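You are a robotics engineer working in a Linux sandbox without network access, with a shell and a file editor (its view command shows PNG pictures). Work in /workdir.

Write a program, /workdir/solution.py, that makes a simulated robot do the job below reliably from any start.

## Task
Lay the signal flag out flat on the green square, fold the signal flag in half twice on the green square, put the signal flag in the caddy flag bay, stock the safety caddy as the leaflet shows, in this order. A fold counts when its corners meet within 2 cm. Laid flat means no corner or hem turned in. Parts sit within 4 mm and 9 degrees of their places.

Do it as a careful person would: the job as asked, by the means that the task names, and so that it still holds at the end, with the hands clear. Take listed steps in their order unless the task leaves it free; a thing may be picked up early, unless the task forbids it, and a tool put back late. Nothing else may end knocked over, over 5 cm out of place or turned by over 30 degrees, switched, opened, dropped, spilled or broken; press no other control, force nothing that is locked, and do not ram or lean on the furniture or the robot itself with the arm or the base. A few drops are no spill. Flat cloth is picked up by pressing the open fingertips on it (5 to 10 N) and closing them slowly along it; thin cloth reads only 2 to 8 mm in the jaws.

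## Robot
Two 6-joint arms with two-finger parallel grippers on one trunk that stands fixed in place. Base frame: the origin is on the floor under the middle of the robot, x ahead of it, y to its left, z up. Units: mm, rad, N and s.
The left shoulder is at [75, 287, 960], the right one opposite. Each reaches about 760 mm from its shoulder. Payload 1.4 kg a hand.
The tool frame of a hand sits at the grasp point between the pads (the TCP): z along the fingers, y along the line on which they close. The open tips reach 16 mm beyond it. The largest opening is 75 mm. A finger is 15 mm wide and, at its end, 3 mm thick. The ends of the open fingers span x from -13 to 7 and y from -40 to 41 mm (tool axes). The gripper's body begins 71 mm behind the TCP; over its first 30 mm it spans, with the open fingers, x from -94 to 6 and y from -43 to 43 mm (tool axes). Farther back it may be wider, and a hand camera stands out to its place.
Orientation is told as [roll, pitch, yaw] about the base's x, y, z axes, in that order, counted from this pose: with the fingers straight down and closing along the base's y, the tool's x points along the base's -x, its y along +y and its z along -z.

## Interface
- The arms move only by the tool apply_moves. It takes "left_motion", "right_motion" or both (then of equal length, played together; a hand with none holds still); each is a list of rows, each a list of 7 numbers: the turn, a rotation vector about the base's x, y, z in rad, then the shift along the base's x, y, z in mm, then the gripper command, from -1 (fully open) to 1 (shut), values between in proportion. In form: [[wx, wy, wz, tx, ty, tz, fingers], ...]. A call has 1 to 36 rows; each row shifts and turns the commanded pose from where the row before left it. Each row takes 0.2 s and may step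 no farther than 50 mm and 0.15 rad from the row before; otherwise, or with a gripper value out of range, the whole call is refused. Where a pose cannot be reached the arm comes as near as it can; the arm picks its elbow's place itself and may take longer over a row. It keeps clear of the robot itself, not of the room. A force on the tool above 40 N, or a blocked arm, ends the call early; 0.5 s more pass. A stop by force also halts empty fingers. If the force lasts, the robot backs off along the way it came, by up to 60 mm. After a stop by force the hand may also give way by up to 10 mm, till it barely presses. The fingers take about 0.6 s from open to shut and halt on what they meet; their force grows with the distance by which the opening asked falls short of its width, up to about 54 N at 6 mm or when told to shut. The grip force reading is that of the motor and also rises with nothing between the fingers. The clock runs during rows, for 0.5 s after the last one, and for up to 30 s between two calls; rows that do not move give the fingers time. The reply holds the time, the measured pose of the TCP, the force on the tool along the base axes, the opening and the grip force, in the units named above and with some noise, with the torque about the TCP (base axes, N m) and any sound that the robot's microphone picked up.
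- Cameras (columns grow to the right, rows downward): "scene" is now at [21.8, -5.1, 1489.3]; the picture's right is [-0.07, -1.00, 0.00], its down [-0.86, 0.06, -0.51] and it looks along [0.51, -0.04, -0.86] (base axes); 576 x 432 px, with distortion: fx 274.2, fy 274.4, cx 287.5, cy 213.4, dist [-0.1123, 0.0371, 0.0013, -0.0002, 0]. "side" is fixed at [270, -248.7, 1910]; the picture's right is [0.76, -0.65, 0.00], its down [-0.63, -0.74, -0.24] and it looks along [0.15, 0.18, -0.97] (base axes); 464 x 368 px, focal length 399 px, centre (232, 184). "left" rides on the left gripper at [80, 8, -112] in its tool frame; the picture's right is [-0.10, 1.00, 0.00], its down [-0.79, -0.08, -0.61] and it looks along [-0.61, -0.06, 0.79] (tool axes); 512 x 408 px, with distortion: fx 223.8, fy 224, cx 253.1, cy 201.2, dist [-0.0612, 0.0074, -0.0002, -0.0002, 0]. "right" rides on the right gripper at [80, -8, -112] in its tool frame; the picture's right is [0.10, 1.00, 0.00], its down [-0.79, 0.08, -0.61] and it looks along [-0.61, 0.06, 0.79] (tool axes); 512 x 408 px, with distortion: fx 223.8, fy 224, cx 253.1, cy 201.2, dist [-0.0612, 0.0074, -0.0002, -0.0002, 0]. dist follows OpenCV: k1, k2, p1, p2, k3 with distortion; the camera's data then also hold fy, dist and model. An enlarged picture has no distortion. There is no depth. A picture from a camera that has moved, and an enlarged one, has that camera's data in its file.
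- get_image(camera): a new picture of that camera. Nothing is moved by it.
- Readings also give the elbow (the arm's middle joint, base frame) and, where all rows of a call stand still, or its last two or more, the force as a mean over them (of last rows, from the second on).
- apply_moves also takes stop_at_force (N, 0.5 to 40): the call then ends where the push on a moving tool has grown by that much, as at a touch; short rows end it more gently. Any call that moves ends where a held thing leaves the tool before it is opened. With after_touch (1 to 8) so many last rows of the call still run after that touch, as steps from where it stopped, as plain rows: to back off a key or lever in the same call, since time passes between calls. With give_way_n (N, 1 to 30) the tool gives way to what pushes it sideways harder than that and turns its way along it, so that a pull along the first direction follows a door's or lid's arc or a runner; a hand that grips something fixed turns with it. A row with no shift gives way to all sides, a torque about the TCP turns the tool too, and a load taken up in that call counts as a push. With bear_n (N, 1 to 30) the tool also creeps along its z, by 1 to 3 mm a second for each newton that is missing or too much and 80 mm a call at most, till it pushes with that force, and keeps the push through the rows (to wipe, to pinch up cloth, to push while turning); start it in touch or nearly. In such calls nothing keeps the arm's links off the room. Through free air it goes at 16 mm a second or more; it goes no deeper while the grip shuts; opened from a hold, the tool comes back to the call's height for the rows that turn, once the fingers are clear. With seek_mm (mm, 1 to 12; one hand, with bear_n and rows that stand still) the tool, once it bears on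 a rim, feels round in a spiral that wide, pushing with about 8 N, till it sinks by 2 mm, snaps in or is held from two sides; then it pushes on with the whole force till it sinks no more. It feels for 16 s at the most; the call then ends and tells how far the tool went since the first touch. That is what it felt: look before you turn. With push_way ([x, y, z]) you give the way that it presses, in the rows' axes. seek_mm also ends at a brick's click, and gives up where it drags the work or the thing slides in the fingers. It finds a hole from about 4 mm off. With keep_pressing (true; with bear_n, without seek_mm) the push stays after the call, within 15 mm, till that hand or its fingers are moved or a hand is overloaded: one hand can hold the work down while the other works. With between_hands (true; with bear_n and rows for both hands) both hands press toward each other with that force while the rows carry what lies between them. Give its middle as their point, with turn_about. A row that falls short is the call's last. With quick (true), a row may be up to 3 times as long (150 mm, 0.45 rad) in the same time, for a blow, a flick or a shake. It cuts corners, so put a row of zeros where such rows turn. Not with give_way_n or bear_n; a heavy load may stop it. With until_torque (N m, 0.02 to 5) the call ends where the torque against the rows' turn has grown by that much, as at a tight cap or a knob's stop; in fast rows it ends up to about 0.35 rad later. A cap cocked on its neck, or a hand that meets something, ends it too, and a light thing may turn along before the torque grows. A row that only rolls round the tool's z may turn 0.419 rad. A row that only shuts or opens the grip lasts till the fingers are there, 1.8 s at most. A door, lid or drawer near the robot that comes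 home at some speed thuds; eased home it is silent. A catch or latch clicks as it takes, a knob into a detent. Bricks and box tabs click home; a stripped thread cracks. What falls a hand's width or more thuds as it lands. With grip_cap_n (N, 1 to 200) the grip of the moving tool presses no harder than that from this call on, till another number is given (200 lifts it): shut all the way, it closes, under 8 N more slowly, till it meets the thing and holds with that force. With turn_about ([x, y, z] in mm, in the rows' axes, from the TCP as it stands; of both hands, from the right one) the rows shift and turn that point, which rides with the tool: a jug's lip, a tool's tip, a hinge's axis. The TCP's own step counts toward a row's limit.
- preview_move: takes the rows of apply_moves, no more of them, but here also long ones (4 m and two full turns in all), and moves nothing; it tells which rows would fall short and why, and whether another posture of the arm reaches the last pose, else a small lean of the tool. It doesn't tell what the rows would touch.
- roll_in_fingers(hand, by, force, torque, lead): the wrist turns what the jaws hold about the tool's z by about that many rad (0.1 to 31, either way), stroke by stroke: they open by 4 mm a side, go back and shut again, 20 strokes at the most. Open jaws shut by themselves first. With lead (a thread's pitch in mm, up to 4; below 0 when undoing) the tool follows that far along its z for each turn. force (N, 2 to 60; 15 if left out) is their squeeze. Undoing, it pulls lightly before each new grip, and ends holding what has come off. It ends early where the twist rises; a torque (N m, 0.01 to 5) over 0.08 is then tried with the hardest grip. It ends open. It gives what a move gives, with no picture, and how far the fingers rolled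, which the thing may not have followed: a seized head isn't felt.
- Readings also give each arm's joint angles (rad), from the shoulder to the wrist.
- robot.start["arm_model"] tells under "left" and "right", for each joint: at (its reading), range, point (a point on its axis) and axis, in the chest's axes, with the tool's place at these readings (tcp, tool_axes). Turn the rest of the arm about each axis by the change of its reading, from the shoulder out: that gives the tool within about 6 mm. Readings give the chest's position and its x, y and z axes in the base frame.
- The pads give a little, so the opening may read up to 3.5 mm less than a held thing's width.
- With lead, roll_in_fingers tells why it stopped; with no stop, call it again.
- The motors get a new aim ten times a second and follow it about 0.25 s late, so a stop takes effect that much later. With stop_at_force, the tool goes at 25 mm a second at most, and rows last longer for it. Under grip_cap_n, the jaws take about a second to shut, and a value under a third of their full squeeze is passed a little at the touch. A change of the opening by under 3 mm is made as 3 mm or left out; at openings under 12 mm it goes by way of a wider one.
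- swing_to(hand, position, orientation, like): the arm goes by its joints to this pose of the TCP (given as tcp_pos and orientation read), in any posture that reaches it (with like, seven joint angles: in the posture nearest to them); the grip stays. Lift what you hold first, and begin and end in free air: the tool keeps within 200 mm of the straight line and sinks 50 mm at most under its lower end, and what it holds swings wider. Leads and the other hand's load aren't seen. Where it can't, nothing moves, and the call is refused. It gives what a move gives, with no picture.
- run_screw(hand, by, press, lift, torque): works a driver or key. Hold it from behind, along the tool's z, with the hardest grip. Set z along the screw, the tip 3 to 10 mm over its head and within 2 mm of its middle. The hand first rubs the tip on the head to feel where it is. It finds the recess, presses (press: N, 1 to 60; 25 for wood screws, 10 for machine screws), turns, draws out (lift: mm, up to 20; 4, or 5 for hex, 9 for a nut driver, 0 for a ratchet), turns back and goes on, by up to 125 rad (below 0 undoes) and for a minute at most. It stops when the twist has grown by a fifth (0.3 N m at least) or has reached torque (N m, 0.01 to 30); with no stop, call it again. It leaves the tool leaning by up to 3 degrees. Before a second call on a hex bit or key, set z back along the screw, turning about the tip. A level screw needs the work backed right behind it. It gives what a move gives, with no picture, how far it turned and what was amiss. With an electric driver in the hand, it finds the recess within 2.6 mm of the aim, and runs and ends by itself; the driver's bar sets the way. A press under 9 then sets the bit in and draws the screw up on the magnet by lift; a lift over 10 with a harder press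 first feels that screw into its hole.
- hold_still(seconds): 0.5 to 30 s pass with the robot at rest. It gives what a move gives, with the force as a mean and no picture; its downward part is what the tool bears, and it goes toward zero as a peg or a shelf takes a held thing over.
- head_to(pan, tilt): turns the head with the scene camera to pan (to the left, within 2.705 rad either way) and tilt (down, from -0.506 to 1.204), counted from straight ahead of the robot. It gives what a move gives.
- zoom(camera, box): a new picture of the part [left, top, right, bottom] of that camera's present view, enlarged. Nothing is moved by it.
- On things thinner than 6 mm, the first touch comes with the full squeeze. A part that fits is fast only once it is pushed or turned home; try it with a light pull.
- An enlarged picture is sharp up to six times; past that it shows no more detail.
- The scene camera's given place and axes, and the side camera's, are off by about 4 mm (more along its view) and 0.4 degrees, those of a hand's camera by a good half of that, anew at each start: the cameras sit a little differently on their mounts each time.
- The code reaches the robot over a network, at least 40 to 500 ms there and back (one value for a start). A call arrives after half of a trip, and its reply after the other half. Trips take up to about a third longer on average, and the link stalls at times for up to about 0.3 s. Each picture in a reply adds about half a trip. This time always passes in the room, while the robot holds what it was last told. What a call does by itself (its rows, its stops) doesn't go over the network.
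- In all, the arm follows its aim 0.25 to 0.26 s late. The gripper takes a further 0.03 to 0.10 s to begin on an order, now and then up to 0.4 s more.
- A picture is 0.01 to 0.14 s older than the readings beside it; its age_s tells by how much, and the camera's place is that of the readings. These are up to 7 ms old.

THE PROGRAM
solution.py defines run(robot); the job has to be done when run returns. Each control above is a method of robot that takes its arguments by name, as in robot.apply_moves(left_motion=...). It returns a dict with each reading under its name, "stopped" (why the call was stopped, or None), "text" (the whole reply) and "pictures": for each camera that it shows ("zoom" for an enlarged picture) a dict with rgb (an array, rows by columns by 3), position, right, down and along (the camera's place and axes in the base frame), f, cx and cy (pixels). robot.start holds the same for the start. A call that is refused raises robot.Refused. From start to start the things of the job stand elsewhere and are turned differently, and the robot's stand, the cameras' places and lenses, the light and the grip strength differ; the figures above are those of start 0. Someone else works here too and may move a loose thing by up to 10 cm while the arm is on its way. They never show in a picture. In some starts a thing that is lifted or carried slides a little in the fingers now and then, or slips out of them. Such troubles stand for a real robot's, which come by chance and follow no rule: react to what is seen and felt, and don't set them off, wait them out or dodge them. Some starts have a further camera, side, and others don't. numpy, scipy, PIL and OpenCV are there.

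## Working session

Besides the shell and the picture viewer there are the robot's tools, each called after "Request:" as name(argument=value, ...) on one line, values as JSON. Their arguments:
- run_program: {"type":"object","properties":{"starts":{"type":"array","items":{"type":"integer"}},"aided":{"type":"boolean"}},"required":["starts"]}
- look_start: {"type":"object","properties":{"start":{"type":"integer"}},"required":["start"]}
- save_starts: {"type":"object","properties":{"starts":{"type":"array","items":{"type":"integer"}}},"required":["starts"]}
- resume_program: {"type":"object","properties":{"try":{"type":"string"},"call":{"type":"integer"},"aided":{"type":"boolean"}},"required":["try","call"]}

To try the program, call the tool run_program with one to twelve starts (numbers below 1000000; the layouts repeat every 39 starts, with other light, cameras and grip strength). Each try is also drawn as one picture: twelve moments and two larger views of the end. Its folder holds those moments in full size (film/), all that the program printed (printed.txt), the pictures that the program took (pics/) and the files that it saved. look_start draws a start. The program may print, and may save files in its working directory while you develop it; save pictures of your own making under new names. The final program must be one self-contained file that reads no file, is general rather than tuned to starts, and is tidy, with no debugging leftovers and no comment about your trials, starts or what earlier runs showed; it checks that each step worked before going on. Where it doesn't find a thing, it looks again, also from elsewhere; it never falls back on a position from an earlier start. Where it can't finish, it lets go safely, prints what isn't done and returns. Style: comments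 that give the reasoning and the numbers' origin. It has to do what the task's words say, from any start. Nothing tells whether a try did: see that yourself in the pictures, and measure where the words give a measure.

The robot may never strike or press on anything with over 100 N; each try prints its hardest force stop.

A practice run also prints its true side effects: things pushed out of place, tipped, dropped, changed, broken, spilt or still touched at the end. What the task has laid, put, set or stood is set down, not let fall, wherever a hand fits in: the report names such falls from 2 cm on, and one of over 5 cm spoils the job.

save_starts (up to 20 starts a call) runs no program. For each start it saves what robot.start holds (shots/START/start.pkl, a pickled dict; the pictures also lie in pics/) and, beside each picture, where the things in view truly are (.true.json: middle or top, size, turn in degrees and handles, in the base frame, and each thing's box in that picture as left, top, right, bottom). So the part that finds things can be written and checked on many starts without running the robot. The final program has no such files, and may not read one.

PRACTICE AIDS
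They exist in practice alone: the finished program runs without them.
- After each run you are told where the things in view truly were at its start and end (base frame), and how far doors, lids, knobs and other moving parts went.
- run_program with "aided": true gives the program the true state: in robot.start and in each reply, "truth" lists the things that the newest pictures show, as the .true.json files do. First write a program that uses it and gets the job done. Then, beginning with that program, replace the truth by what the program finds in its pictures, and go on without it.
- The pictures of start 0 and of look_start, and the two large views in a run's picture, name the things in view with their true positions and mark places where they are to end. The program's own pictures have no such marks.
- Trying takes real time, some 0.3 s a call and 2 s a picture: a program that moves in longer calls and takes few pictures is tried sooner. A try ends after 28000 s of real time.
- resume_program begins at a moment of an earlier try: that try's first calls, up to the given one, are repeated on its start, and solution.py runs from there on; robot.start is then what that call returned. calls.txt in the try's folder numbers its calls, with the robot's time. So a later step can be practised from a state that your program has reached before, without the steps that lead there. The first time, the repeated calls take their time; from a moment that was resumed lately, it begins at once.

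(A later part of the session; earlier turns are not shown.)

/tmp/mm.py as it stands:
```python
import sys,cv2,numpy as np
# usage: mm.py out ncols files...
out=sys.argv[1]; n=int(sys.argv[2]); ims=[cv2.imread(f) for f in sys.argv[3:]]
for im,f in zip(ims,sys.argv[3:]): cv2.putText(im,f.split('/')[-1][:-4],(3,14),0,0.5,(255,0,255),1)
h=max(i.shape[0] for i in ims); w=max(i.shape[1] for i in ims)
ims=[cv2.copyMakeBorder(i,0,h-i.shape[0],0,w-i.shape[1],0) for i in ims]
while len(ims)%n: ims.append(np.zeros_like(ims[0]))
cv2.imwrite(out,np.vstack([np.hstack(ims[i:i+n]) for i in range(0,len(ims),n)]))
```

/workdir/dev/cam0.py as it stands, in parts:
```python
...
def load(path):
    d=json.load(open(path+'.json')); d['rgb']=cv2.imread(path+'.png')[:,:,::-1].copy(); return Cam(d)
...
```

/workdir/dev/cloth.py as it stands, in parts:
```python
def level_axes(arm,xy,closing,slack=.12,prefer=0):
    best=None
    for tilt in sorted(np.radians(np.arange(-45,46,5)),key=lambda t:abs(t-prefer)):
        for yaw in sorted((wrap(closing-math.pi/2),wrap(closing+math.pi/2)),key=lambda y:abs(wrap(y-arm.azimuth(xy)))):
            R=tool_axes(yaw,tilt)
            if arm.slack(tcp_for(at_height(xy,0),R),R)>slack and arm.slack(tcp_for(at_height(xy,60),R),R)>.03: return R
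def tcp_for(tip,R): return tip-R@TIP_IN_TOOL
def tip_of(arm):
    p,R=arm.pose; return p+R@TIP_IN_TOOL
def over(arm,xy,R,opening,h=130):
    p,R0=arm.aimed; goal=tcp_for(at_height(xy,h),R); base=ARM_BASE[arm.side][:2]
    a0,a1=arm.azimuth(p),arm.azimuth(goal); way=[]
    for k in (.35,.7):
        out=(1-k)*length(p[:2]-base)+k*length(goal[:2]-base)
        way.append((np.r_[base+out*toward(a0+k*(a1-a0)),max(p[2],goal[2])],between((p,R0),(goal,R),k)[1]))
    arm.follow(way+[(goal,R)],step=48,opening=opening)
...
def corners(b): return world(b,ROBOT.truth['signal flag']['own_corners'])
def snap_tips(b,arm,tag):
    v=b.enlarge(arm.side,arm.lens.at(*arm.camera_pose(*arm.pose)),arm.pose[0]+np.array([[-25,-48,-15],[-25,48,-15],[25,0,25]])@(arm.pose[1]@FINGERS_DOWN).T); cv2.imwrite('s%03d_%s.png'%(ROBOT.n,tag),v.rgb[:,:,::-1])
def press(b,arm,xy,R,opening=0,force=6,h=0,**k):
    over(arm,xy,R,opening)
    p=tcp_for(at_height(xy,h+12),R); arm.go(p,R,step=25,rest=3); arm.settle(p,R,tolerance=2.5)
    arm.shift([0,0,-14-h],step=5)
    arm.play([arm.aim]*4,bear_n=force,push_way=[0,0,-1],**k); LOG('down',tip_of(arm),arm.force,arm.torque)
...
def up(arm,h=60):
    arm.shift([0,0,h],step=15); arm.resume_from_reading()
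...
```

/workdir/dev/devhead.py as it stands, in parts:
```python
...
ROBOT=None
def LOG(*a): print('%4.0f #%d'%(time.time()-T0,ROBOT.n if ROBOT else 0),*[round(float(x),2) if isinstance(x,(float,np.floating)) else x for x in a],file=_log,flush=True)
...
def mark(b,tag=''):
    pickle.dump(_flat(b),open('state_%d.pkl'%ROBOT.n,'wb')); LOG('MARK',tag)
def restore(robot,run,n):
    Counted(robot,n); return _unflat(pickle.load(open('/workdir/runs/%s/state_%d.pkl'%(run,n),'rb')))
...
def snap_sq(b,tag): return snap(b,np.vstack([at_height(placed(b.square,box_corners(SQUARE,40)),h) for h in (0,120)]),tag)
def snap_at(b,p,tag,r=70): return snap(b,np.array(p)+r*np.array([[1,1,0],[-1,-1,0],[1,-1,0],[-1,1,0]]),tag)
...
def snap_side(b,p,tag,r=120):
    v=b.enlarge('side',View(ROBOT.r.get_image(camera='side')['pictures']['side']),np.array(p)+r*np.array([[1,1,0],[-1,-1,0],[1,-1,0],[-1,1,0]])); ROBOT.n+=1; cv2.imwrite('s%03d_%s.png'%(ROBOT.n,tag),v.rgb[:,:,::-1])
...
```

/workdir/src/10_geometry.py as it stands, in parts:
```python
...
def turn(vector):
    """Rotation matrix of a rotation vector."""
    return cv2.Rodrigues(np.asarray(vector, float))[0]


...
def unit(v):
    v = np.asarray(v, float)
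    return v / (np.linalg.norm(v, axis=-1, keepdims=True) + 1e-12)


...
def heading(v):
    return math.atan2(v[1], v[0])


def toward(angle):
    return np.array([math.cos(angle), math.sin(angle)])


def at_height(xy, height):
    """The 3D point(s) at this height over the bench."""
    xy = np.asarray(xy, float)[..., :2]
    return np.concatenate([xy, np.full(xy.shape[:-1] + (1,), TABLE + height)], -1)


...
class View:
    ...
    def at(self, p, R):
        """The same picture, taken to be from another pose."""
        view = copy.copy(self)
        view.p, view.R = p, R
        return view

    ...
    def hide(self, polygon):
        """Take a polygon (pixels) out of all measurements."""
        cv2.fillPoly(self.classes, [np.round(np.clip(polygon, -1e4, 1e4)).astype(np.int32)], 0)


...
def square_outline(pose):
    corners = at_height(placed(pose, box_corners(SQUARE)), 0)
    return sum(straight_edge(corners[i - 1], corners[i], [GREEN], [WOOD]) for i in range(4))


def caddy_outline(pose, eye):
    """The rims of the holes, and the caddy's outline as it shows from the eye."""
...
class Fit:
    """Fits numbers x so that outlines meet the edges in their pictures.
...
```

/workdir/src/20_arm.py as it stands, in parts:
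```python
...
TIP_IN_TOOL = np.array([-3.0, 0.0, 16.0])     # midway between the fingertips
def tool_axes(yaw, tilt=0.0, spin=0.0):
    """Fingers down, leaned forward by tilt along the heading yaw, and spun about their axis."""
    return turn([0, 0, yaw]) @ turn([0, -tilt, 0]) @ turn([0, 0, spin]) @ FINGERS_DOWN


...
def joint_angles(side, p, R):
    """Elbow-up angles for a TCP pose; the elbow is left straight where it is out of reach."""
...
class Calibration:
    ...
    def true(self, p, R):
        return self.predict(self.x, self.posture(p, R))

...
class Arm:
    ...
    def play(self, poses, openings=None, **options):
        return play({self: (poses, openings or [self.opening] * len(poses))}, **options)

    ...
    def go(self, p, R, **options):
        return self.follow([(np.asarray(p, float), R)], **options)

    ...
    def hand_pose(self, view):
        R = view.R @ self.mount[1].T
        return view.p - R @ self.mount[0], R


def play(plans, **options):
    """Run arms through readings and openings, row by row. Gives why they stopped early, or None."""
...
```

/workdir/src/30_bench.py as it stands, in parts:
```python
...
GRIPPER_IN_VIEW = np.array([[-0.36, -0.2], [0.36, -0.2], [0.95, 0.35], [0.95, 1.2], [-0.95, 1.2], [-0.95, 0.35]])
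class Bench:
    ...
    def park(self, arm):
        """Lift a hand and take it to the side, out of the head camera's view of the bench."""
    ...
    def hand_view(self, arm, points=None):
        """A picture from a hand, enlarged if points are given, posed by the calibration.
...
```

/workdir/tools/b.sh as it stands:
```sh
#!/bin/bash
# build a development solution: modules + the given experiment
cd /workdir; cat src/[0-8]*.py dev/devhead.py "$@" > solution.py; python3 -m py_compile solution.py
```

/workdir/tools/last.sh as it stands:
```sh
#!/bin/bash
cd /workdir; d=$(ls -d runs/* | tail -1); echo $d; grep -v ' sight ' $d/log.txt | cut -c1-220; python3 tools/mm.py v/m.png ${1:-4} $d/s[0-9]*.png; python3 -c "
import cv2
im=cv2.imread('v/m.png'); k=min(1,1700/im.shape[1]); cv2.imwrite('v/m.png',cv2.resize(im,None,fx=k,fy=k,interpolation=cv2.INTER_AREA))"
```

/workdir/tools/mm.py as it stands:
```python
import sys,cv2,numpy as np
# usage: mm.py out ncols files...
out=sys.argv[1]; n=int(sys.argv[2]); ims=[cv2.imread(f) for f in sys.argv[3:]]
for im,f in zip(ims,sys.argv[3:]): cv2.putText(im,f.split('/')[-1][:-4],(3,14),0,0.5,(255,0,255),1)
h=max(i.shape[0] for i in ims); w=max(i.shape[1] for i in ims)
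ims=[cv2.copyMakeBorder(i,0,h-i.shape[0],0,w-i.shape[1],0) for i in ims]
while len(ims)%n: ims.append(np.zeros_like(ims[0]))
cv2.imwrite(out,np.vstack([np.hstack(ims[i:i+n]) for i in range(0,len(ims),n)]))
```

View /workdir/v/m.png

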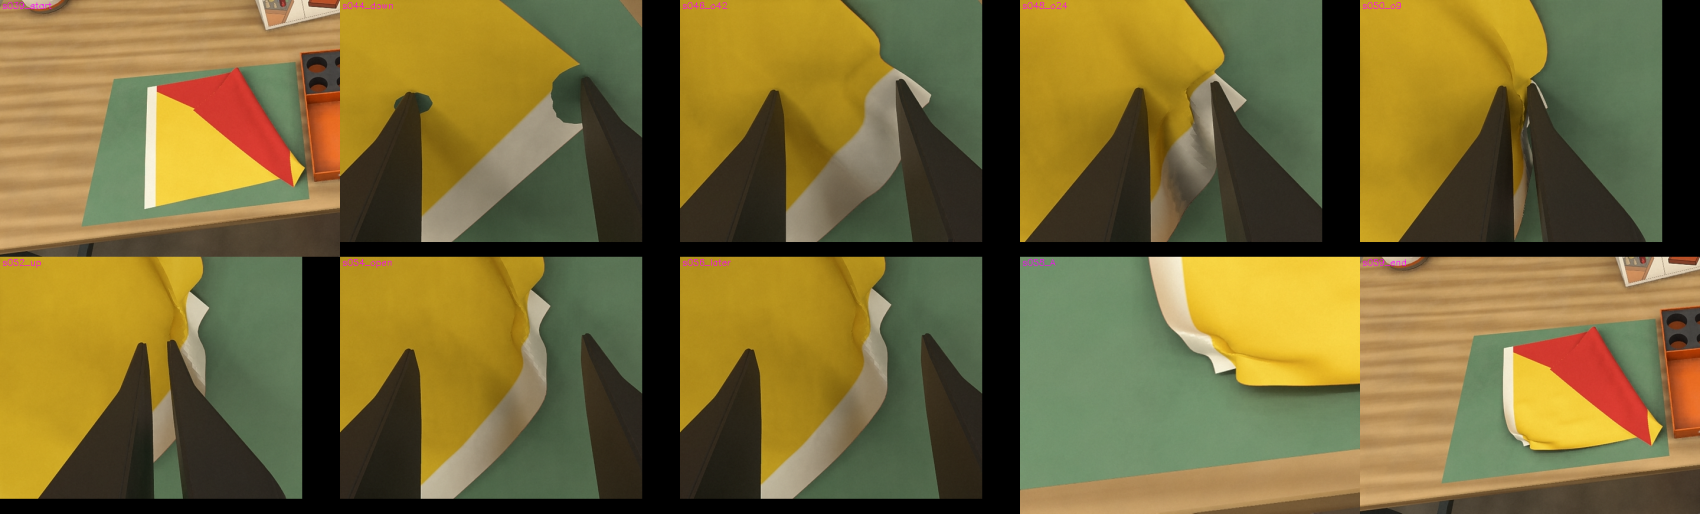

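```bash
cd /workdir; cat dev/base.py; cat > dev/lay.py <<'EOF'
import json,glob,numpy as np
def layouts():
    out=[]
    for s in range(39):
        f=sorted(glob.glob('/workdir/shots/%d/pics/*scene*true.json'%s))[0]
        j=json.load(open(f)); T={t['name']:t for t in (j if isinstance(j,list) else j['things'])}
        out.append(T)
    return out
EOF
cat > /tmp/k.py <<'EOF'
exec(''.join(open('/workdir/src/'+f).read() for f in ('00_head.py','10_geometry.py','20_arm.py')))
exec(open('/workdir/dev/lay.py').read())
np.set_printoptions(precision=0,suppress=True,linewidth=200)
for s,T in enumerate(layouts()):
    A,B,C,D=np.array(T['signal flag']['own_corners'])[:,:2]; c=np.array(T['green square']['top'][:2])
    u=unit(D-A); h=heading(u)-math.radians(6)
    o=[]
    for tilt in (0,30,45):
      for sp in (0,math.pi):
        R=tool_axes(h,math.radians(tilt),sp); q=joint_angles('right',at_height(B,0)-R@TIP_IN_TOOL,R); o.append(np.degrees(q[5]))
    print(s,c,'rot %.0f'%math.degrees(h),A-c,B-c,C-c,D-c,np.array(o))
EOF
python3 /tmp/k.py
```

```text
import math, pickle, time
import numpy as np, cv2
from scipy.spatial.transform import Rotation as Rot
np.set_printoptions(precision=3,suppress=True,linewidth=170)
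R0=np.diag([-1.,1.,-1.])
def rv(v): return Rot.from_rotvec(v).as_matrix()
def lg(R): return Rot.from_matrix(R).as_rotvec()
def ori(o): return Rot.from_euler('xyz',o).as_matrix()@R0
def tool(yaw,tilt=0.,spin=0.):
    return rv([0,0,yaw])@rv([0,-tilt,0])@rv([0,0,spin])@R0
BASE={'left':np.array([60.,300,960]),'right':np.array([60.,-300,960])}
def azim(h,p): return math.atan2(p[1]-BASE[h][1],p[0]-BASE[h][0])
def pose(r,h): return np.array(r[h+'_tcp_pos'],float),ori(r[h+'_orientation'])
def rows_to(p0,Ra,p1,Rb,g,step=40,rstep=.12):
    w=lg(Rb@Ra.T); d=p1-p0
    n=max(1,math.ceil(np.linalg.norm(d)/step),math.ceil(np.linalg.norm(w)/rstep))
    return [[*map(float,w/n),*map(float,d/n),float(g)]]*n
def ik(h,p,R):
    w=p+R@[-44,0,-166.3]-BASE[h]; a=math.atan2(w[1],w[0])
    M=rv([0,0,-a])@R@R0
    pit,roll,spin=Rot.from_matrix(M).as_euler('YXZ')
    r=math.hypot(w[0],w[1])-20+74*math.sin(pit); z=w[2]+74*math.cos(pit)
    L1,L2=264,math.hypot(245,60); D=math.hypot(r,z)
    b=math.acos(np.clip((L1*L1+D*D-L2*L2)/(2*L1*D),-1,1)); e=math.acos(np.clip((L1*L1+L2*L2-D*D)/(2*L1*L2),-1,1))
    q1=math.atan2(r,z)-b; q2=math.pi/2+math.atan2(60,245)-e
    return np.array([a,q1,q2,pit-q1-q2,roll,spin])
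0 [485. 215.] rot -0 [-159.  105.] [-151. -190.] [65. 24.] [144. 136.] [-46. 125. -52. 117. -53. 117.]
1 [435. 265.] rot -6 [-91. 143.] [-111. -154.] [124.  41.] [214. 144.] [-59. 112. -66. 104. -69. 102.]
2 [385.  65.] rot 2 [-121.  129.] [-101. -166.] [106.  57.] [181. 172.] [-35. 135. -43. 122. -46. 119.]
3 [385. 165.] rot -2 [-134.  209.] [-133.  -87.] [ 89. 122.] [170. 232.] [-60. 110. -69.  99. -73.  95.]
4 [385. 215.] rot -1 [-139.  178.] [-131. -118.] [86. 96.] [165. 207.] [-60. 111. -69. 100. -72.  97.]
5 [485. 165.] rot -15 [-78. 202.] [-145.  -85.] [119.  67.] [223. 156.] [-64. 107. -73.  97. -76.  93.]
6 [435. 115.] rot -5 [-133.  148.] [-148. -148.] [85. 48.] [172. 153.] [-50. 119. -59. 107. -63. 102.]
7 [485.  65.] rot -11 [-126.  198.] [-173.  -94.] [80. 76.] [178. 171.] [-53. 116. -63. 104. -67. 100.]
8 [435. 265.] rot 6 [-176.  105.] [-137. -187.] [57. 48.] [122. 167.] [-48. 124. -54. 116. -55. 115.]
9 [435. 215.] rot -4 [-105.  162.] [-114. -134.] [115.  67.] [200. 174.] [-55. 116. -62. 108. -64. 105.]
10 [435. 165.] rot -2 [-116.  210.] [-117.  -85.] [106. 123.] [189. 231.] [-54. 118. -61. 109. -62. 107.]
11 [385. 165.] rot -14 [-56. 180.] [-119. -108.] [144.  46.] [246. 137.] [-69. 100. -81.  88. -87.  81.]
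12 [385. 165.] rot -15 [-73. 175.] [-138. -113.] [125.  41.] [229. 129.] [-71.  97. -84.  84. -92.  76.]
13 [385. 115.] rot 2 [-175.  116.] [-155. -179.] [53. 44.] [127. 159.] [-46. 121. -58. 105. -64.  97.]
14 [385.  65.] rot -5 [-93. 168.] [-112. -127.] [123.  67.] [212. 171.] [-48. 120. -59. 106. -64. 100.]
15 [385. 115.] rot 3 [-193.  193.] [-167. -102.] [ 35. 125.] [108. 241.] [-55. 114. -66. 100. -71.  94.]
16 [535. 215.] rot 20 [-152.  106.] [ -44. -168.] [ 86. 107.] [123. 238.] [-18. 159. -19. 158. -17. 161.]
17 [485. 115.] rot -8 [-78. 161.] [-107. -133.] [135.  52.] [227. 153.] [-45. 126. -51. 119. -52. 118.]
18 [435. 265.] rot 0 [-175.  174.] [-164. -121.] [50. 96.] [129. 208.] [-60. 111. -68. 103. -70. 100.]
19 [435. 165.] rot 3 [-199.  166.] [-175. -128.] [29. 98.] [102. 213.] [-52. 118. -60. 108. -63. 104.]
20 [435. 265.] rot -10 [-141.  192.] [-180. -101.] [68. 76.] [164. 173.] [-72.  99. -82.  88. -87.  83.]
21 [485. 215.] rot 5 [-140.  116.] [-107. -178.] [90. 55.] [160. 172.] [-39. 134. -43. 129. -42. 130.]
22 [435.  65.] rot 8 [-196.  143.] [-147. -149.] [38. 93.] [100. 215.] [-32. 139. -39. 129. -40. 127.]
23 [485. 115.] rot -9 [-107.  167.] [-144. -126.] [104.  52.] [198. 151.] [-50. 120. -58. 110. -60. 108.]
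24 [385. 215.] rot -12 [-102.  219.] [-155.  -71.] [102.  93.] [202. 186.] [-76.  94. -88.  82. -95.  76.]
25 [485. 215.] rot 12 [-172.  131.] [-101. -156.] [ 65. 100.] [118. 226.] [-33. 141. -36. 137. -34. 140.]
26 [435. 115.] rot 4 [-139.  140.] [-108. -154.] [91. 76.] [162. 193.] [-37. 135. -42. 127. -43. 127.]
27 [385. 165.] rot -15 [-101.  238.] [-169.  -50.] [ 96. 102.] [201. 189.] [ -79.   90.  -92.   77. -101.   70.]
28 [435. 165.] rot 8 [-121.  130.] [ -69. -161.] [114.  82.] [175. 205.] [-34. 140. -37. 135. -36. 136.]
29 [435. 165.] rot 6 [-142.  157.] [-104. -137.] [91. 98.] [157. 218.] [-41. 131. -47. 124. -47. 124.]
30 [385. 165.] rot -12 [-103.  178.] [-154. -113.] [101.  53.] [200. 147.] [-70.  98. -83.  85. -91.  77.]
31 [435. 165.] rot 4 [-122.  168.] [ -92. -127.] [108. 103.] [178. 221.] [-42. 130. -48. 123. -47. 123.]
32 [385. 115.] rot -1 [-161.  178.] [-160. -117.] [64. 90.] [143. 202.] [-57. 111. -69.  97. -75.  90.]
33 [435. 265.] rot -0 [-146.  176.] [-139. -119.] [78. 95.] [158. 206.] [-59. 113. -65. 105. -67. 103.]
34 [385. 215.] rot 9 [-196.  153.] [-140. -137.] [ 40. 109.] [ 98. 233.] [-50. 120. -58. 111. -59. 109.]
35 [435. 215.] rot 13 [-158.  122.] [ -83. -163.] [79. 95.] [130. 221.] [-34. 139. -38. 135. -37. 136.]
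36 [435. 165.] rot 6 [-151.  101.] [-109. -193.] [82. 45.] [148. 165.] [-36. 136. -41. 128. -42. 128.]
37 [385. 265.] rot 5 [-150.  124.] [-115. -170.] [82. 63.] [149. 182.] [-53. 118. -60. 110. -62. 108.]
38 [435. 215.] rot -23 [-40. 253.] [-148.  -23.] [135.  91.] [251. 163.] [ -84.   87.  -95.   77. -103.   70.]
```

```bash
cd /workdir; cat >> dev/cloth.py <<'EOF'
def peek(b,arm,p,head,tag,tilt=40,back=45,h=25,r=45):
    R=tool_axes(head,math.radians(tilt)); xy=np.array(p[:2])-back*toward(head)
    over(arm,xy,R,75,h=120); s=arm.go(tcp_for(at_height(xy,h),R),R,step=25,rest=3); LOG('peek',tag,arm.tip,s)
    n=np.r_[toward(head+math.pi/2),0]; c=at_height(p,12)
    v,_=b.hand_view(arm,[c+r*n+[0,0,25],c-r*n-[0,0,25]]); cv2.imwrite('s%03d_%s.png'%(ROBOT.n,tag),v.rgb[:,:,::-1]); pickle.dump((v.p,v.R,v.f,v.centre),open('s%03d_%s.pkl'%(ROBOT.n,tag),'wb'))
    arm.go(tcp_for(at_height(xy,120),R),R)
EOF
cat > dev/e18.py <<'EOF'
def run(robot):
    b=restore(robot,'009_start0',38); L,R=b.left,b.right; snap_sq(b,'start')
    A,B,C,D=corners(b); M=B+[12,-8]
    peek(b,R,M,math.radians(22),'mouth22',h=35); peek(b,R,M,math.radians(0),'mouth0',h=35); peek(b,R,M,math.radians(-30),'mouth-30',h=35)
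    peek(b,R,M,math.radians(55),'mouth55',h=60,back=20)
    b.park(R)
    peek(b,L,(B+C)/2,math.radians(-45),'fly',r=90,back=60); peek(b,L,C+[50,-50],math.radians(-90),'far',r=70,back=90)
    b.park(L); snap_at(b,at_height(B+[30,10],0),'B',50); snap_side(b,at_height(B+[30,10],0),'Bs',50)
EOF
tools/b.sh dev/cloth.py dev/e18.py
```

```text
(no output)
```

Request:
resume_program(try="009_start0", call=38, aided=true)

```text
start 0: the program ran to its end; ended at 121 s after 30 calls; force stops 0; side effects: none; picture: runs/023_start0/film.png
truly, at the start (base frame, mm): signal flag middle [485.0, 176.0, 743.0], its own corners [[326.0, 320.0, 740.0], [334.0, 25.0, 740.0], [550.0, 239.0, 741.0], [629.0, 351.0, 740.0]], 74% lying open; green square top [485.0, 215.0, 740.0], turned -90.0 degrees; caddy flag bay top [437.0, -135.0, 744.0], turned -90.0 degrees; signal horn middle [485.0, -342.0, 804.0], turned 43.0 degrees; flashlight middle [572.0, -547.0, 797.0], turned 57.0 degrees; spare plug tube middle [487.0, -420.0, 790.0], turned -137.0 degrees; shear pin tube middle [365.0, -455.0, 775.0], turned -53.0 degrees; large bung middle [425.0, -474.0, 782.0], turned 18.0 degrees; medium bung middle [553.0, -440.0, 776.0], turned -125.0 degrees; small bung middle [420.0, -359.0, 770.0], turned -109.0 degrees; patch tub middle [360.0, -324.0, 778.0], turned -177.0 degrees; safety caddy middle [500.0, -135.0, 760.0], turned -90.0 degrees
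truly, at the end (base frame, mm): signal flag middle [485.0, 176.0, 743.0], its own corners [[326.0, 320.0, 740.0], [334.0, 25.0, 740.0], [550.0, 239.0, 741.0], [629.0, 351.0, 740.0]], 74% lying open; green square top [485.0, 215.0, 740.0], turned -90.0 degrees; caddy flag bay top [437.0, -135.0, 744.0], turned -90.0 degrees; signal horn middle [485.0, -342.0, 804.0], turned 43.0 degrees; flashlight middle [572.0, -547.0, 797.0], turned 57.0 degrees; spare plug tube middle [487.0, -420.0, 790.0], turned -137.0 degrees; shear pin tube middle [365.0, -455.0, 775.0], turned -53.0 degrees; large bung middle [425.0, -474.0, 782.0], turned 18.0 degrees; medium bung middle [553.0, -440.0, 776.0], turned -125.0 degrees; small bung middle [420.0, -359.0, 770.0], turned -109.0 degrees; patch tub middle [360.0, -324.0, 778.0], turned -177.0 degrees
```

```bash
cd /workdir; tools/last.sh 3
```

```text
runs/023_start0
   1 #39 snap start [[326.0, 320.0, 740.0], [334.0, 25.0, 740.0], [550.0, 239.0, 741.0], [629.0, 351.0, 740.0]] 769.0 0.74
   5 #41 STOPPED out of reach
   5 #41 peek mouth22 [297.85  -0.32 818.21] out of reach
   8 #45 STOPPED out of reach
   8 #45 peek mouth0 [295.47  19.02 819.26] out of reach
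  12 #49 STOPPED out of reach
  12 #49 peek mouth-30 [301.95  38.87 815.53] out of reach
  17 #53 peek mouth55 [330.64   0.96 798.41] None
  25 #58 peek fly [391.44 177.54 764.68] None
  29 #62 peek far [593.16 281.16 767.93] None
  35 #66 snap B [[326.0, 320.0, 740.0], [334.0, 25.0, 740.0], [550.0, 239.0, 741.0], [629.0, 351.0, 740.0]] 769.0 0.74
```

View /workdir/v/m.png

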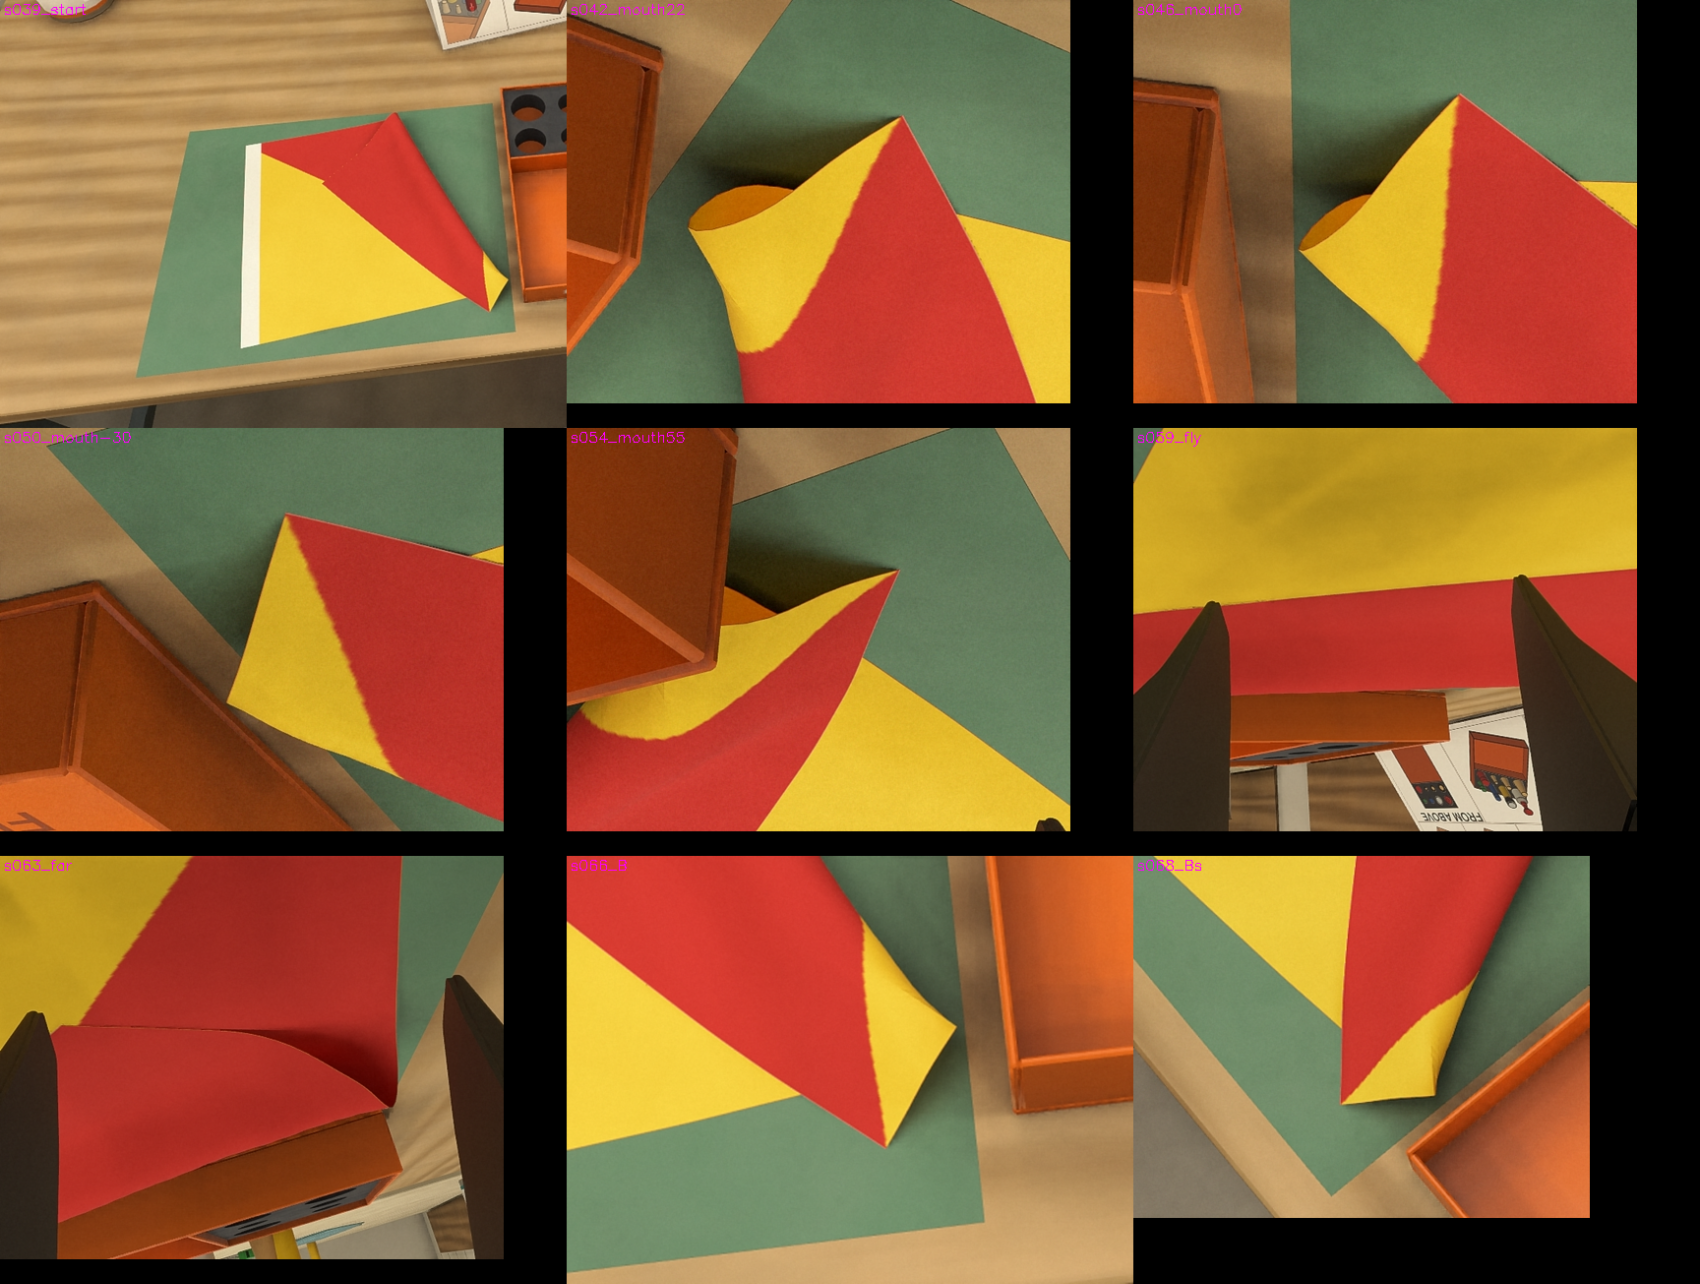

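```bash
cd /workdir; grep -n "41\|45" runs/023_start0/calls.txt | cut -c1-400 | head -5; cat >> dev/cloth.py <<'EOF'
def spread(b,arm,anchor,d,o0=20,o1=75,force=5,pics=True,R=None):
    "one finger stays on the anchor, the other moves along d"
    xy=anchor+d*(o0/2+1.5); R=level_axes(arm,xy,heading(d)) if R is None else R
    press(b,arm,xy,R,o0,force)
    if pics: snap_tips(b,arm,'down')
    os_=list(np.linspace(o0,o1,9)[1:])+[o1]; p0,R0=arm.aim
    arm.play([(p0+np.r_[d*(o-o0)/2,0],R0) for o in os_],os_,bear_n=force,push_way=[0,0,-1]); LOG('spread',tip_of(arm),arm.force,arm.gap)
    if pics: snap_tips(b,arm,'spread')
    up(arm)
EOF
cat > dev/e19.py <<'EOF'
def run(robot):
    b=restore(robot,'009_start0',38); L,R=b.left,b.right; snap_sq(b,'start')
    for k in range(3):
        A,B,C,D=corners(b); f=unit(B-C); g=np.array([-f[1],f[0]])
        spread(b,L,C+f*35-g*8,g,force=4); b.park(L); snap_sq(b,'k%d'%k); mark(b)
EOF
tools/b.sh dev/cloth.py dev/e19.py
```

```text
24:24 45.1 s get_image
41:41 75.8 s apply_moves
45:45 80.1 s apply_moves
```

Request:
resume_program(try="009_start0", call=38, aided=true)

```text
start 0: the program ran to its end; ended at 133 s after 36 calls; force stops 0; side effects: none; picture: runs/024_start0/film.png
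truly, at the start (base frame, mm): signal flag middle [485.0, 176.0, 743.0], its own corners [[326.0, 320.0, 740.0], [334.0, 25.0, 740.0], [550.0, 239.0, 741.0], [629.0, 351.0, 740.0]], 74% lying open; green square top [485.0, 215.0, 740.0], turned -90.0 degrees; caddy flag bay top [437.0, -135.0, 744.0], turned -90.0 degrees; signal horn middle [485.0, -342.0, 804.0], turned 43.0 degrees; flashlight middle [572.0, -547.0, 797.0], turned 57.0 degrees; spare plug tube middle [487.0, -420.0, 790.0], turned -137.0 degrees; shear pin tube middle [365.0, -455.0, 775.0], turned -53.0 degrees; large bung middle [425.0, -474.0, 782.0], turned 18.0 degrees; medium bung middle [553.0, -440.0, 776.0], turned -125.0 degrees; small bung middle [420.0, -359.0, 770.0], turned -109.0 degrees; patch tub middle [360.0, -324.0, 778.0], turned -177.0 degrees; safety caddy middle [500.0, -135.0, 760.0], turned -90.0 degrees
truly, at the end (base frame, mm): signal flag middle [498.0, 170.0, 742.0], its own corners [[340.0, 321.0, 740.0], [340.0, 54.0, 740.0], [596.0, 201.0, 748.0], [642.0, 342.0, 740.0]], 76% lying open; green square top [485.0, 215.0, 740.0], turned -90.0 degrees; caddy flag bay top [437.0, -135.0, 744.0], turned -90.0 degrees; signal horn middle [485.0, -342.0, 804.0], turned 43.0 degrees; flashlight middle [572.0, -547.0, 797.0], turned 57.0 degrees; spare plug tube middle [487.0, -420.0, 790.0], turned -137.0 degrees; shear pin tube middle [365.0, -455.0, 775.0], turned -53.0 degrees; large bung middle [425.0, -474.0, 782.0], turned 18.0 degrees; medium bung middle [553.0, -440.0, 776.0], turned -125.0 degrees; small bung middle [420.0, -359.0, 770.0], turned -109.0 degrees; patch tub middle [360.0, -324.0, 778.0], turned -177.0 degrees
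```

```bash
cd /workdir; tools/last.sh 4
```

```text
runs/024_start0
   1 #39 snap start [[326.0, 320.0, 740.0], [334.0, 25.0, 740.0], [550.0, 239.0, 741.0], [629.0, 351.0, 740.0]] 769.0 0.74
  12 #44 down [520.03 213.74 736.54] [1.19 0.46 5.31] [-0.03 -0.03  0.  ]
  25 #46 spread [532.88 196.09 720.  ] [ 2.8 -0.5 -1.3] 74.7
  27 #48 STOPPED out of reach
  30 #50 snap k0 [[323.0, 320.0, 740.0], [334.0, 46.0, 740.0], [573.0, 221.0, 747.0], [626.0, 355.0, 740.0]] 765.0 0.75
  30 #50 MARK 
  43 #56 down [537.33 200.66 737.63] [-1.86  0.61  5.06] [-0.08  0.01 -0.05]
  51 #58 STOPPED out of reach
  51 #58 spread [543.87 183.96 722.48] [ 1.4 -0.3 -0.9] 68.5
  53 #60 STOPPED out of reach
  57 #61 STOPPED stopped in row 19 (left hand): the arm was blocked; the commanded pose is now the measured one
  58 #62 snap k1 [[336.0, 320.0, 740.0], [336.0, 49.0, 740.0], [585.0, 210.0, 748.0], [637.0, 345.0, 740.0]] 763.0 0.75
  58 #62 MARK 
  71 #68 down [550.2  192.17 739.18] [-0.08  0.02  5.65] [-0.05 -0.02  0.01]
  79 #70 STOPPED out of reach
  79 #70 spread [560.8  168.92 720.6 ] [ 1.  -1.1 -2.2] 74.7
  81 #72 STOPPED out of reach
  86 #74 snap k2 [[340.0, 321.0, 740.0], [340.0, 54.0, 740.0], [596.0, 201.0, 748.0], [642.0, 342.0, 740.0]] 763.0 0.76
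  86 #74 MARK 
```

View /workdir/v/m.png

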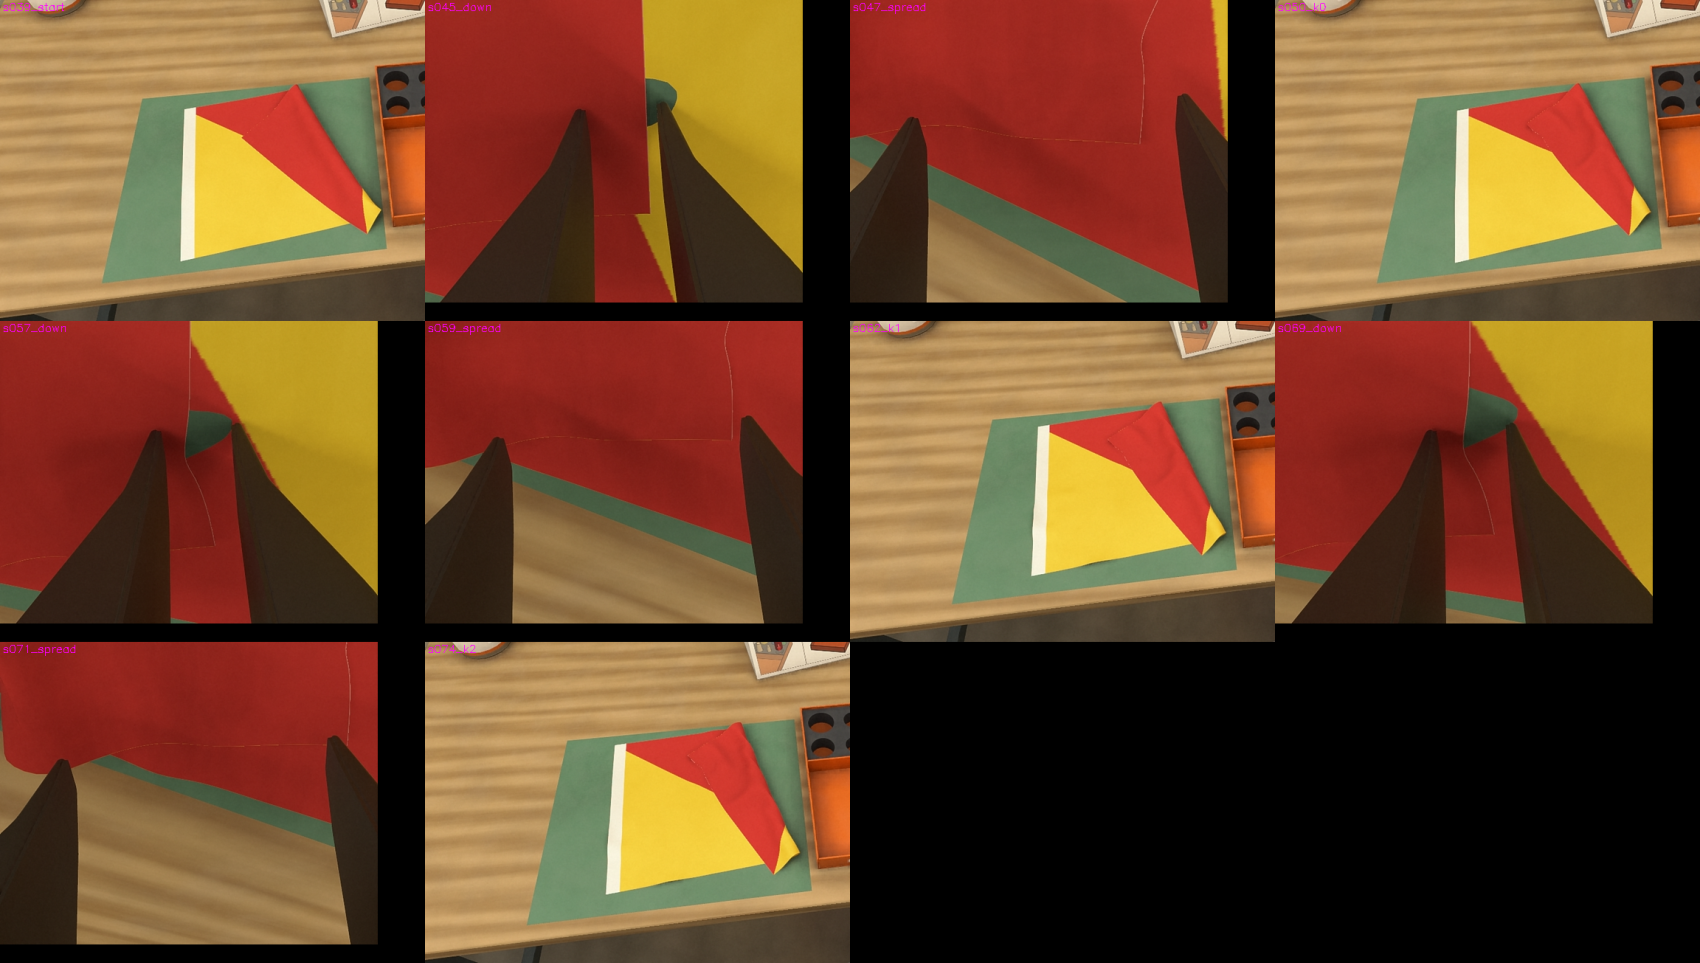

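```bash
cd /workdir; head -16 runs/024_start0/trace.txt | cut -c1-330
```

```text
40 73.7 left 14 {} [528.7, 208.2, 890.9] [0.019, -0.101, 0.77] [0.1, -0.2, 0.9] [0.06, 0.1, -0.06] 20.5 0.2 None []
41 76.1 left 8 {} [527.7, 207.5, 773.4] [0.084, -0.052, 0.766] [-0.9, -0.7, 1.8] [0.02, 0.03, -0.01] 20.5 0.1 None []
42 77.5 left 3 {} [527.0, 206.4, 771.3] [0.087, -0.05, 0.773] [-1.6, 0.5, 0.3] [0.02, -0.01, 0.0] 20.5 0.0 None []
43 78.8 left 3 {} [526.7, 206.2, 757.6] [0.089, -0.049, 0.773] [-0.7, -0.1, 0.8] [0.0, 0.03, -0.05] 20.5 0.0 None []
44 80.4 left 4 {'bear_n': 4, 'push_way': [0, 0, -1]} [526.3, 206.2, 755.4] [0.087, -0.049, 0.773] [1.6, 1.5, 8.5] [-0.03, -0.03, 0.0] 20.5 0.2 None []
46 83.3 left 9 {'bear_n': 4, 'push_way': [0, 0, -1]} [540.3, 188.7, 739.7] [0.108, -0.033, 0.771] [2.8, -0.5, -1.3] [0.01, 0.0, -0.01] 74.7 0.1 None []
48 85.3 left 4 {} [550.1, 187.5, 790.2] [0.063, -0.065, 0.775] [0.0, 0.3, 0.4] [0.0, -0.02, -0.02] 74.7 0.1 None ['left hand out of reach, approached as far as the arm can: row 4 (row 4: joint 4 at its end (1 is at the shoulder); short by 15.0 mm and 0.0 rad)']
49 89.8 left 18 {} [170.8, 572.4, 974.5] [0.047, -0.148, 1.271] [-0.3, -1.6, -1.1] [0.0, -0.02, 0.04] 74.7 0.1 None []
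51 93.9 left 14 {} [538.4, 191.2, 887.4] [0.009, -0.182, 0.623] [0.6, 0.9, -0.1] [-0.04, 0.03, -0.01] 20.2 0.1 None []
52 96.3 left 8 {} [537.9, 191.7, 769.4] [0.077, -0.126, 0.616] [-3.8, 1.5, 0.3] [-0.03, 0.01, -0.07] 20.2 0.1 None []
53 97.6 left 3 {} [548.4, 191.4, 769.9] [0.063, -0.138, 0.621] [-0.6, -0.5, 1.0] [-0.03, 0.0, -0.01] 20.2 0.0 None []
54 99.0 left 3 {} [544.7, 193.0, 768.5] [0.079, -0.133, 0.62] [-5.1, 0.8, 1.2] [-0.03, 0.01, -0.03] 20.2 0.0 None []
55 100.4 left 3 {} [542.2, 193.4, 756.8] [0.087, -0.125, 0.62] [0.1, 0.8, 1.5] [-0.02, 0.01, -0.02] 20.2 0.2 None []
56 101.9 left 4 {'bear_n': 4, 'push_way': [0, 0, -1]} [542.1, 193.3, 755.4] [0.089, -0.124, 0.619] [-0.1, -0.2, 7.2] [-0.08, 0.01, -0.05] 20.2 0.0 None []
58 104.5 left 9 {'bear_n': 4, 'push_way': [0, 0, -1]} [549.6, 176.8, 741.0] [0.105, -0.11, 0.614] [1.4, -0.3, -0.9] [-0.01, 0.05, -0.01] 68.5 0.1 None ["left hand out of reach, approached as far as the arm can: row 7 (row 7: the arm can't take that pose from this posture; short by 2.0 mm and 0.0 rad)"]
60 106.0 left 4 {} [564.1, 173.6, 767.0] [0.054, -0.154, 0.621] [0.6, 0.5, 1.3] [-0.01, 0.01, 0.01] 75.0 0.0 None ["left hand out of reach, approached as far as the arm can: row 2 (row 2: the arm can't take that pose from this posture; short by 15.0 mm and 0.0 rad)"]
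```

View /workdir/runs/024_start0/film.png

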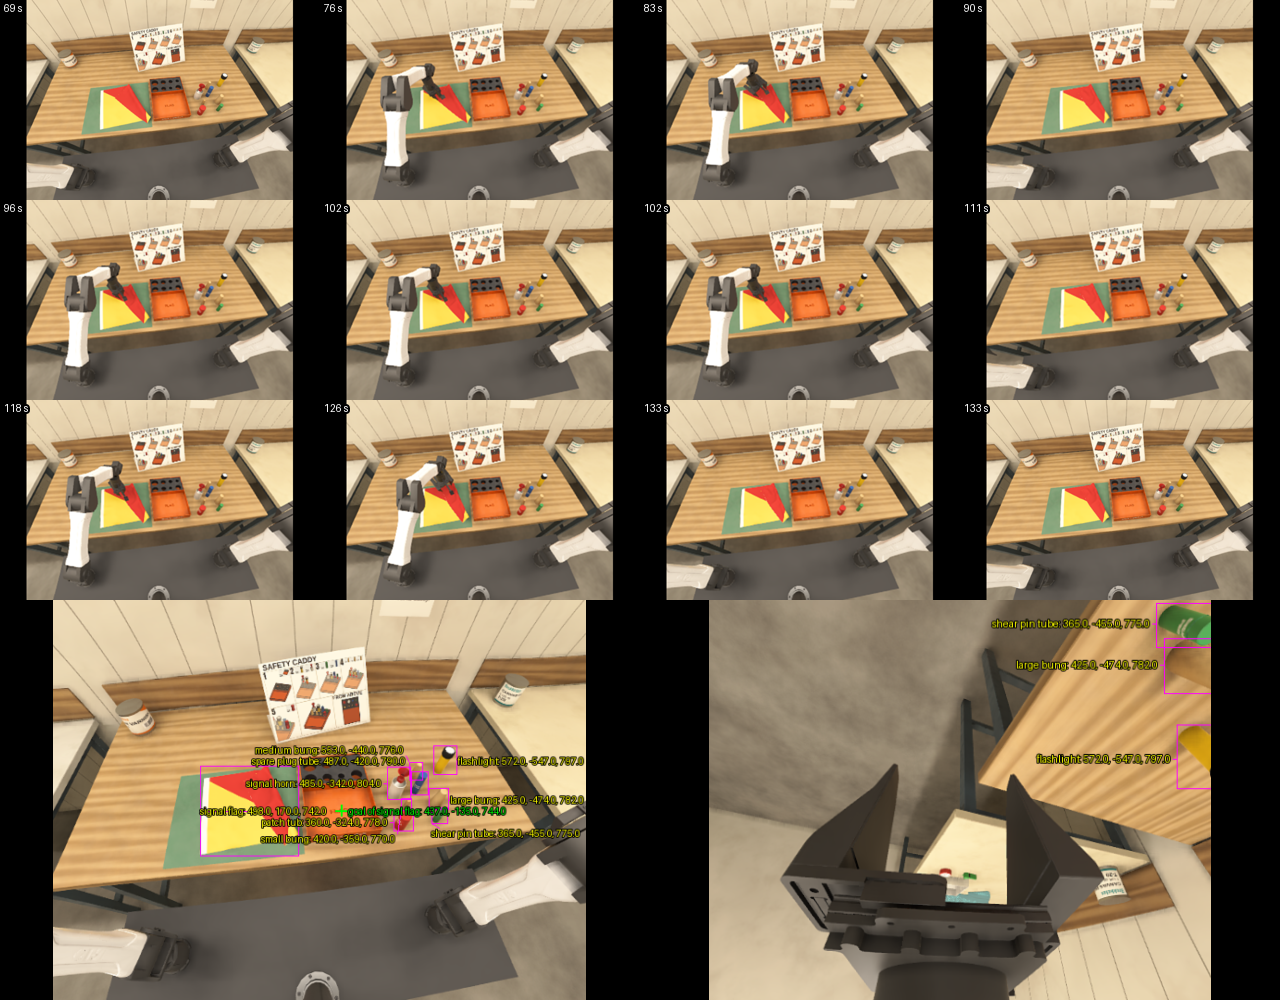

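```bash
cd /workdir; cat >> dev/cloth.py <<'EOF'
def truepose(b,arm,tag=''):
    view,read=b.hand_view(arm); view.hide(GRIPPER_IN_VIEW*view.f+view.centre); cv2.imwrite('s%03d_%s.png'%(ROBOT.n,tag),view.rgb[:,:,::-1])
    outline=square_outline(b.square)+caddy_outline(b.caddy,view.p); tcp,R=arm.hand_pose(view)
    posed=lambda x:view.at(tcp+turn(x[:3])@(view.p-tcp)+x[3:],turn(x[:3])@view.R)
    fit=Fit(lambda x:[(posed(x),outline)],np.zeros(6),np.r_[[.08]*3,[20.]*3],reaches=(30,20,14,10,7,5,3,2))
    LOG('true',tag,tcp+R@TIP_IN_TOOL,np.degrees(fit.x[:3]),fit.x[3:],fit.doubt[3:],fit.agreeing,'q',np.array(ROBOT.last[arm.side+'_joint angles']) if arm.side+'_joint angles' in ROBOT.last else '')
EOF
cat > dev/e20.py <<'EOF'
def run(robot):
    b=restore(robot,'009_start0',38); L,R=b.left,b.right; snap_sq(b,'start'); arm=L
    A,B,C,D=corners(b); f=unit(B-C); d=np.array([-f[1],f[0]]); anchor=C+f*35-d*8
    xy=anchor+d*11.5; R=level_axes(arm,xy,heading(d))
    press(b,arm,xy,R,20,4); truepose(b,arm,'down')
    for o0,o1 in ((20,34),(34,48),(48,62),(62,75)):
        os_=list(np.linspace(o0,o1,3)[1:])+[o1]; p0,R0=arm.aim
        arm.play([(p0+np.r_[d*(o-o0)/2,0],R0) for o in os_],os_,bear_n=4,push_way=[0,0,-1]); LOG('spread',tip_of(arm),arm.force,arm.torque,arm.gap,ROBOT.last['left_joint angles']); txt=ROBOT.last['text']; truepose(b,arm,'o%d'%o1)
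    print(txt)
EOF
tools/b.sh dev/cloth.py dev/e20.py
```

```text
(no output)
```

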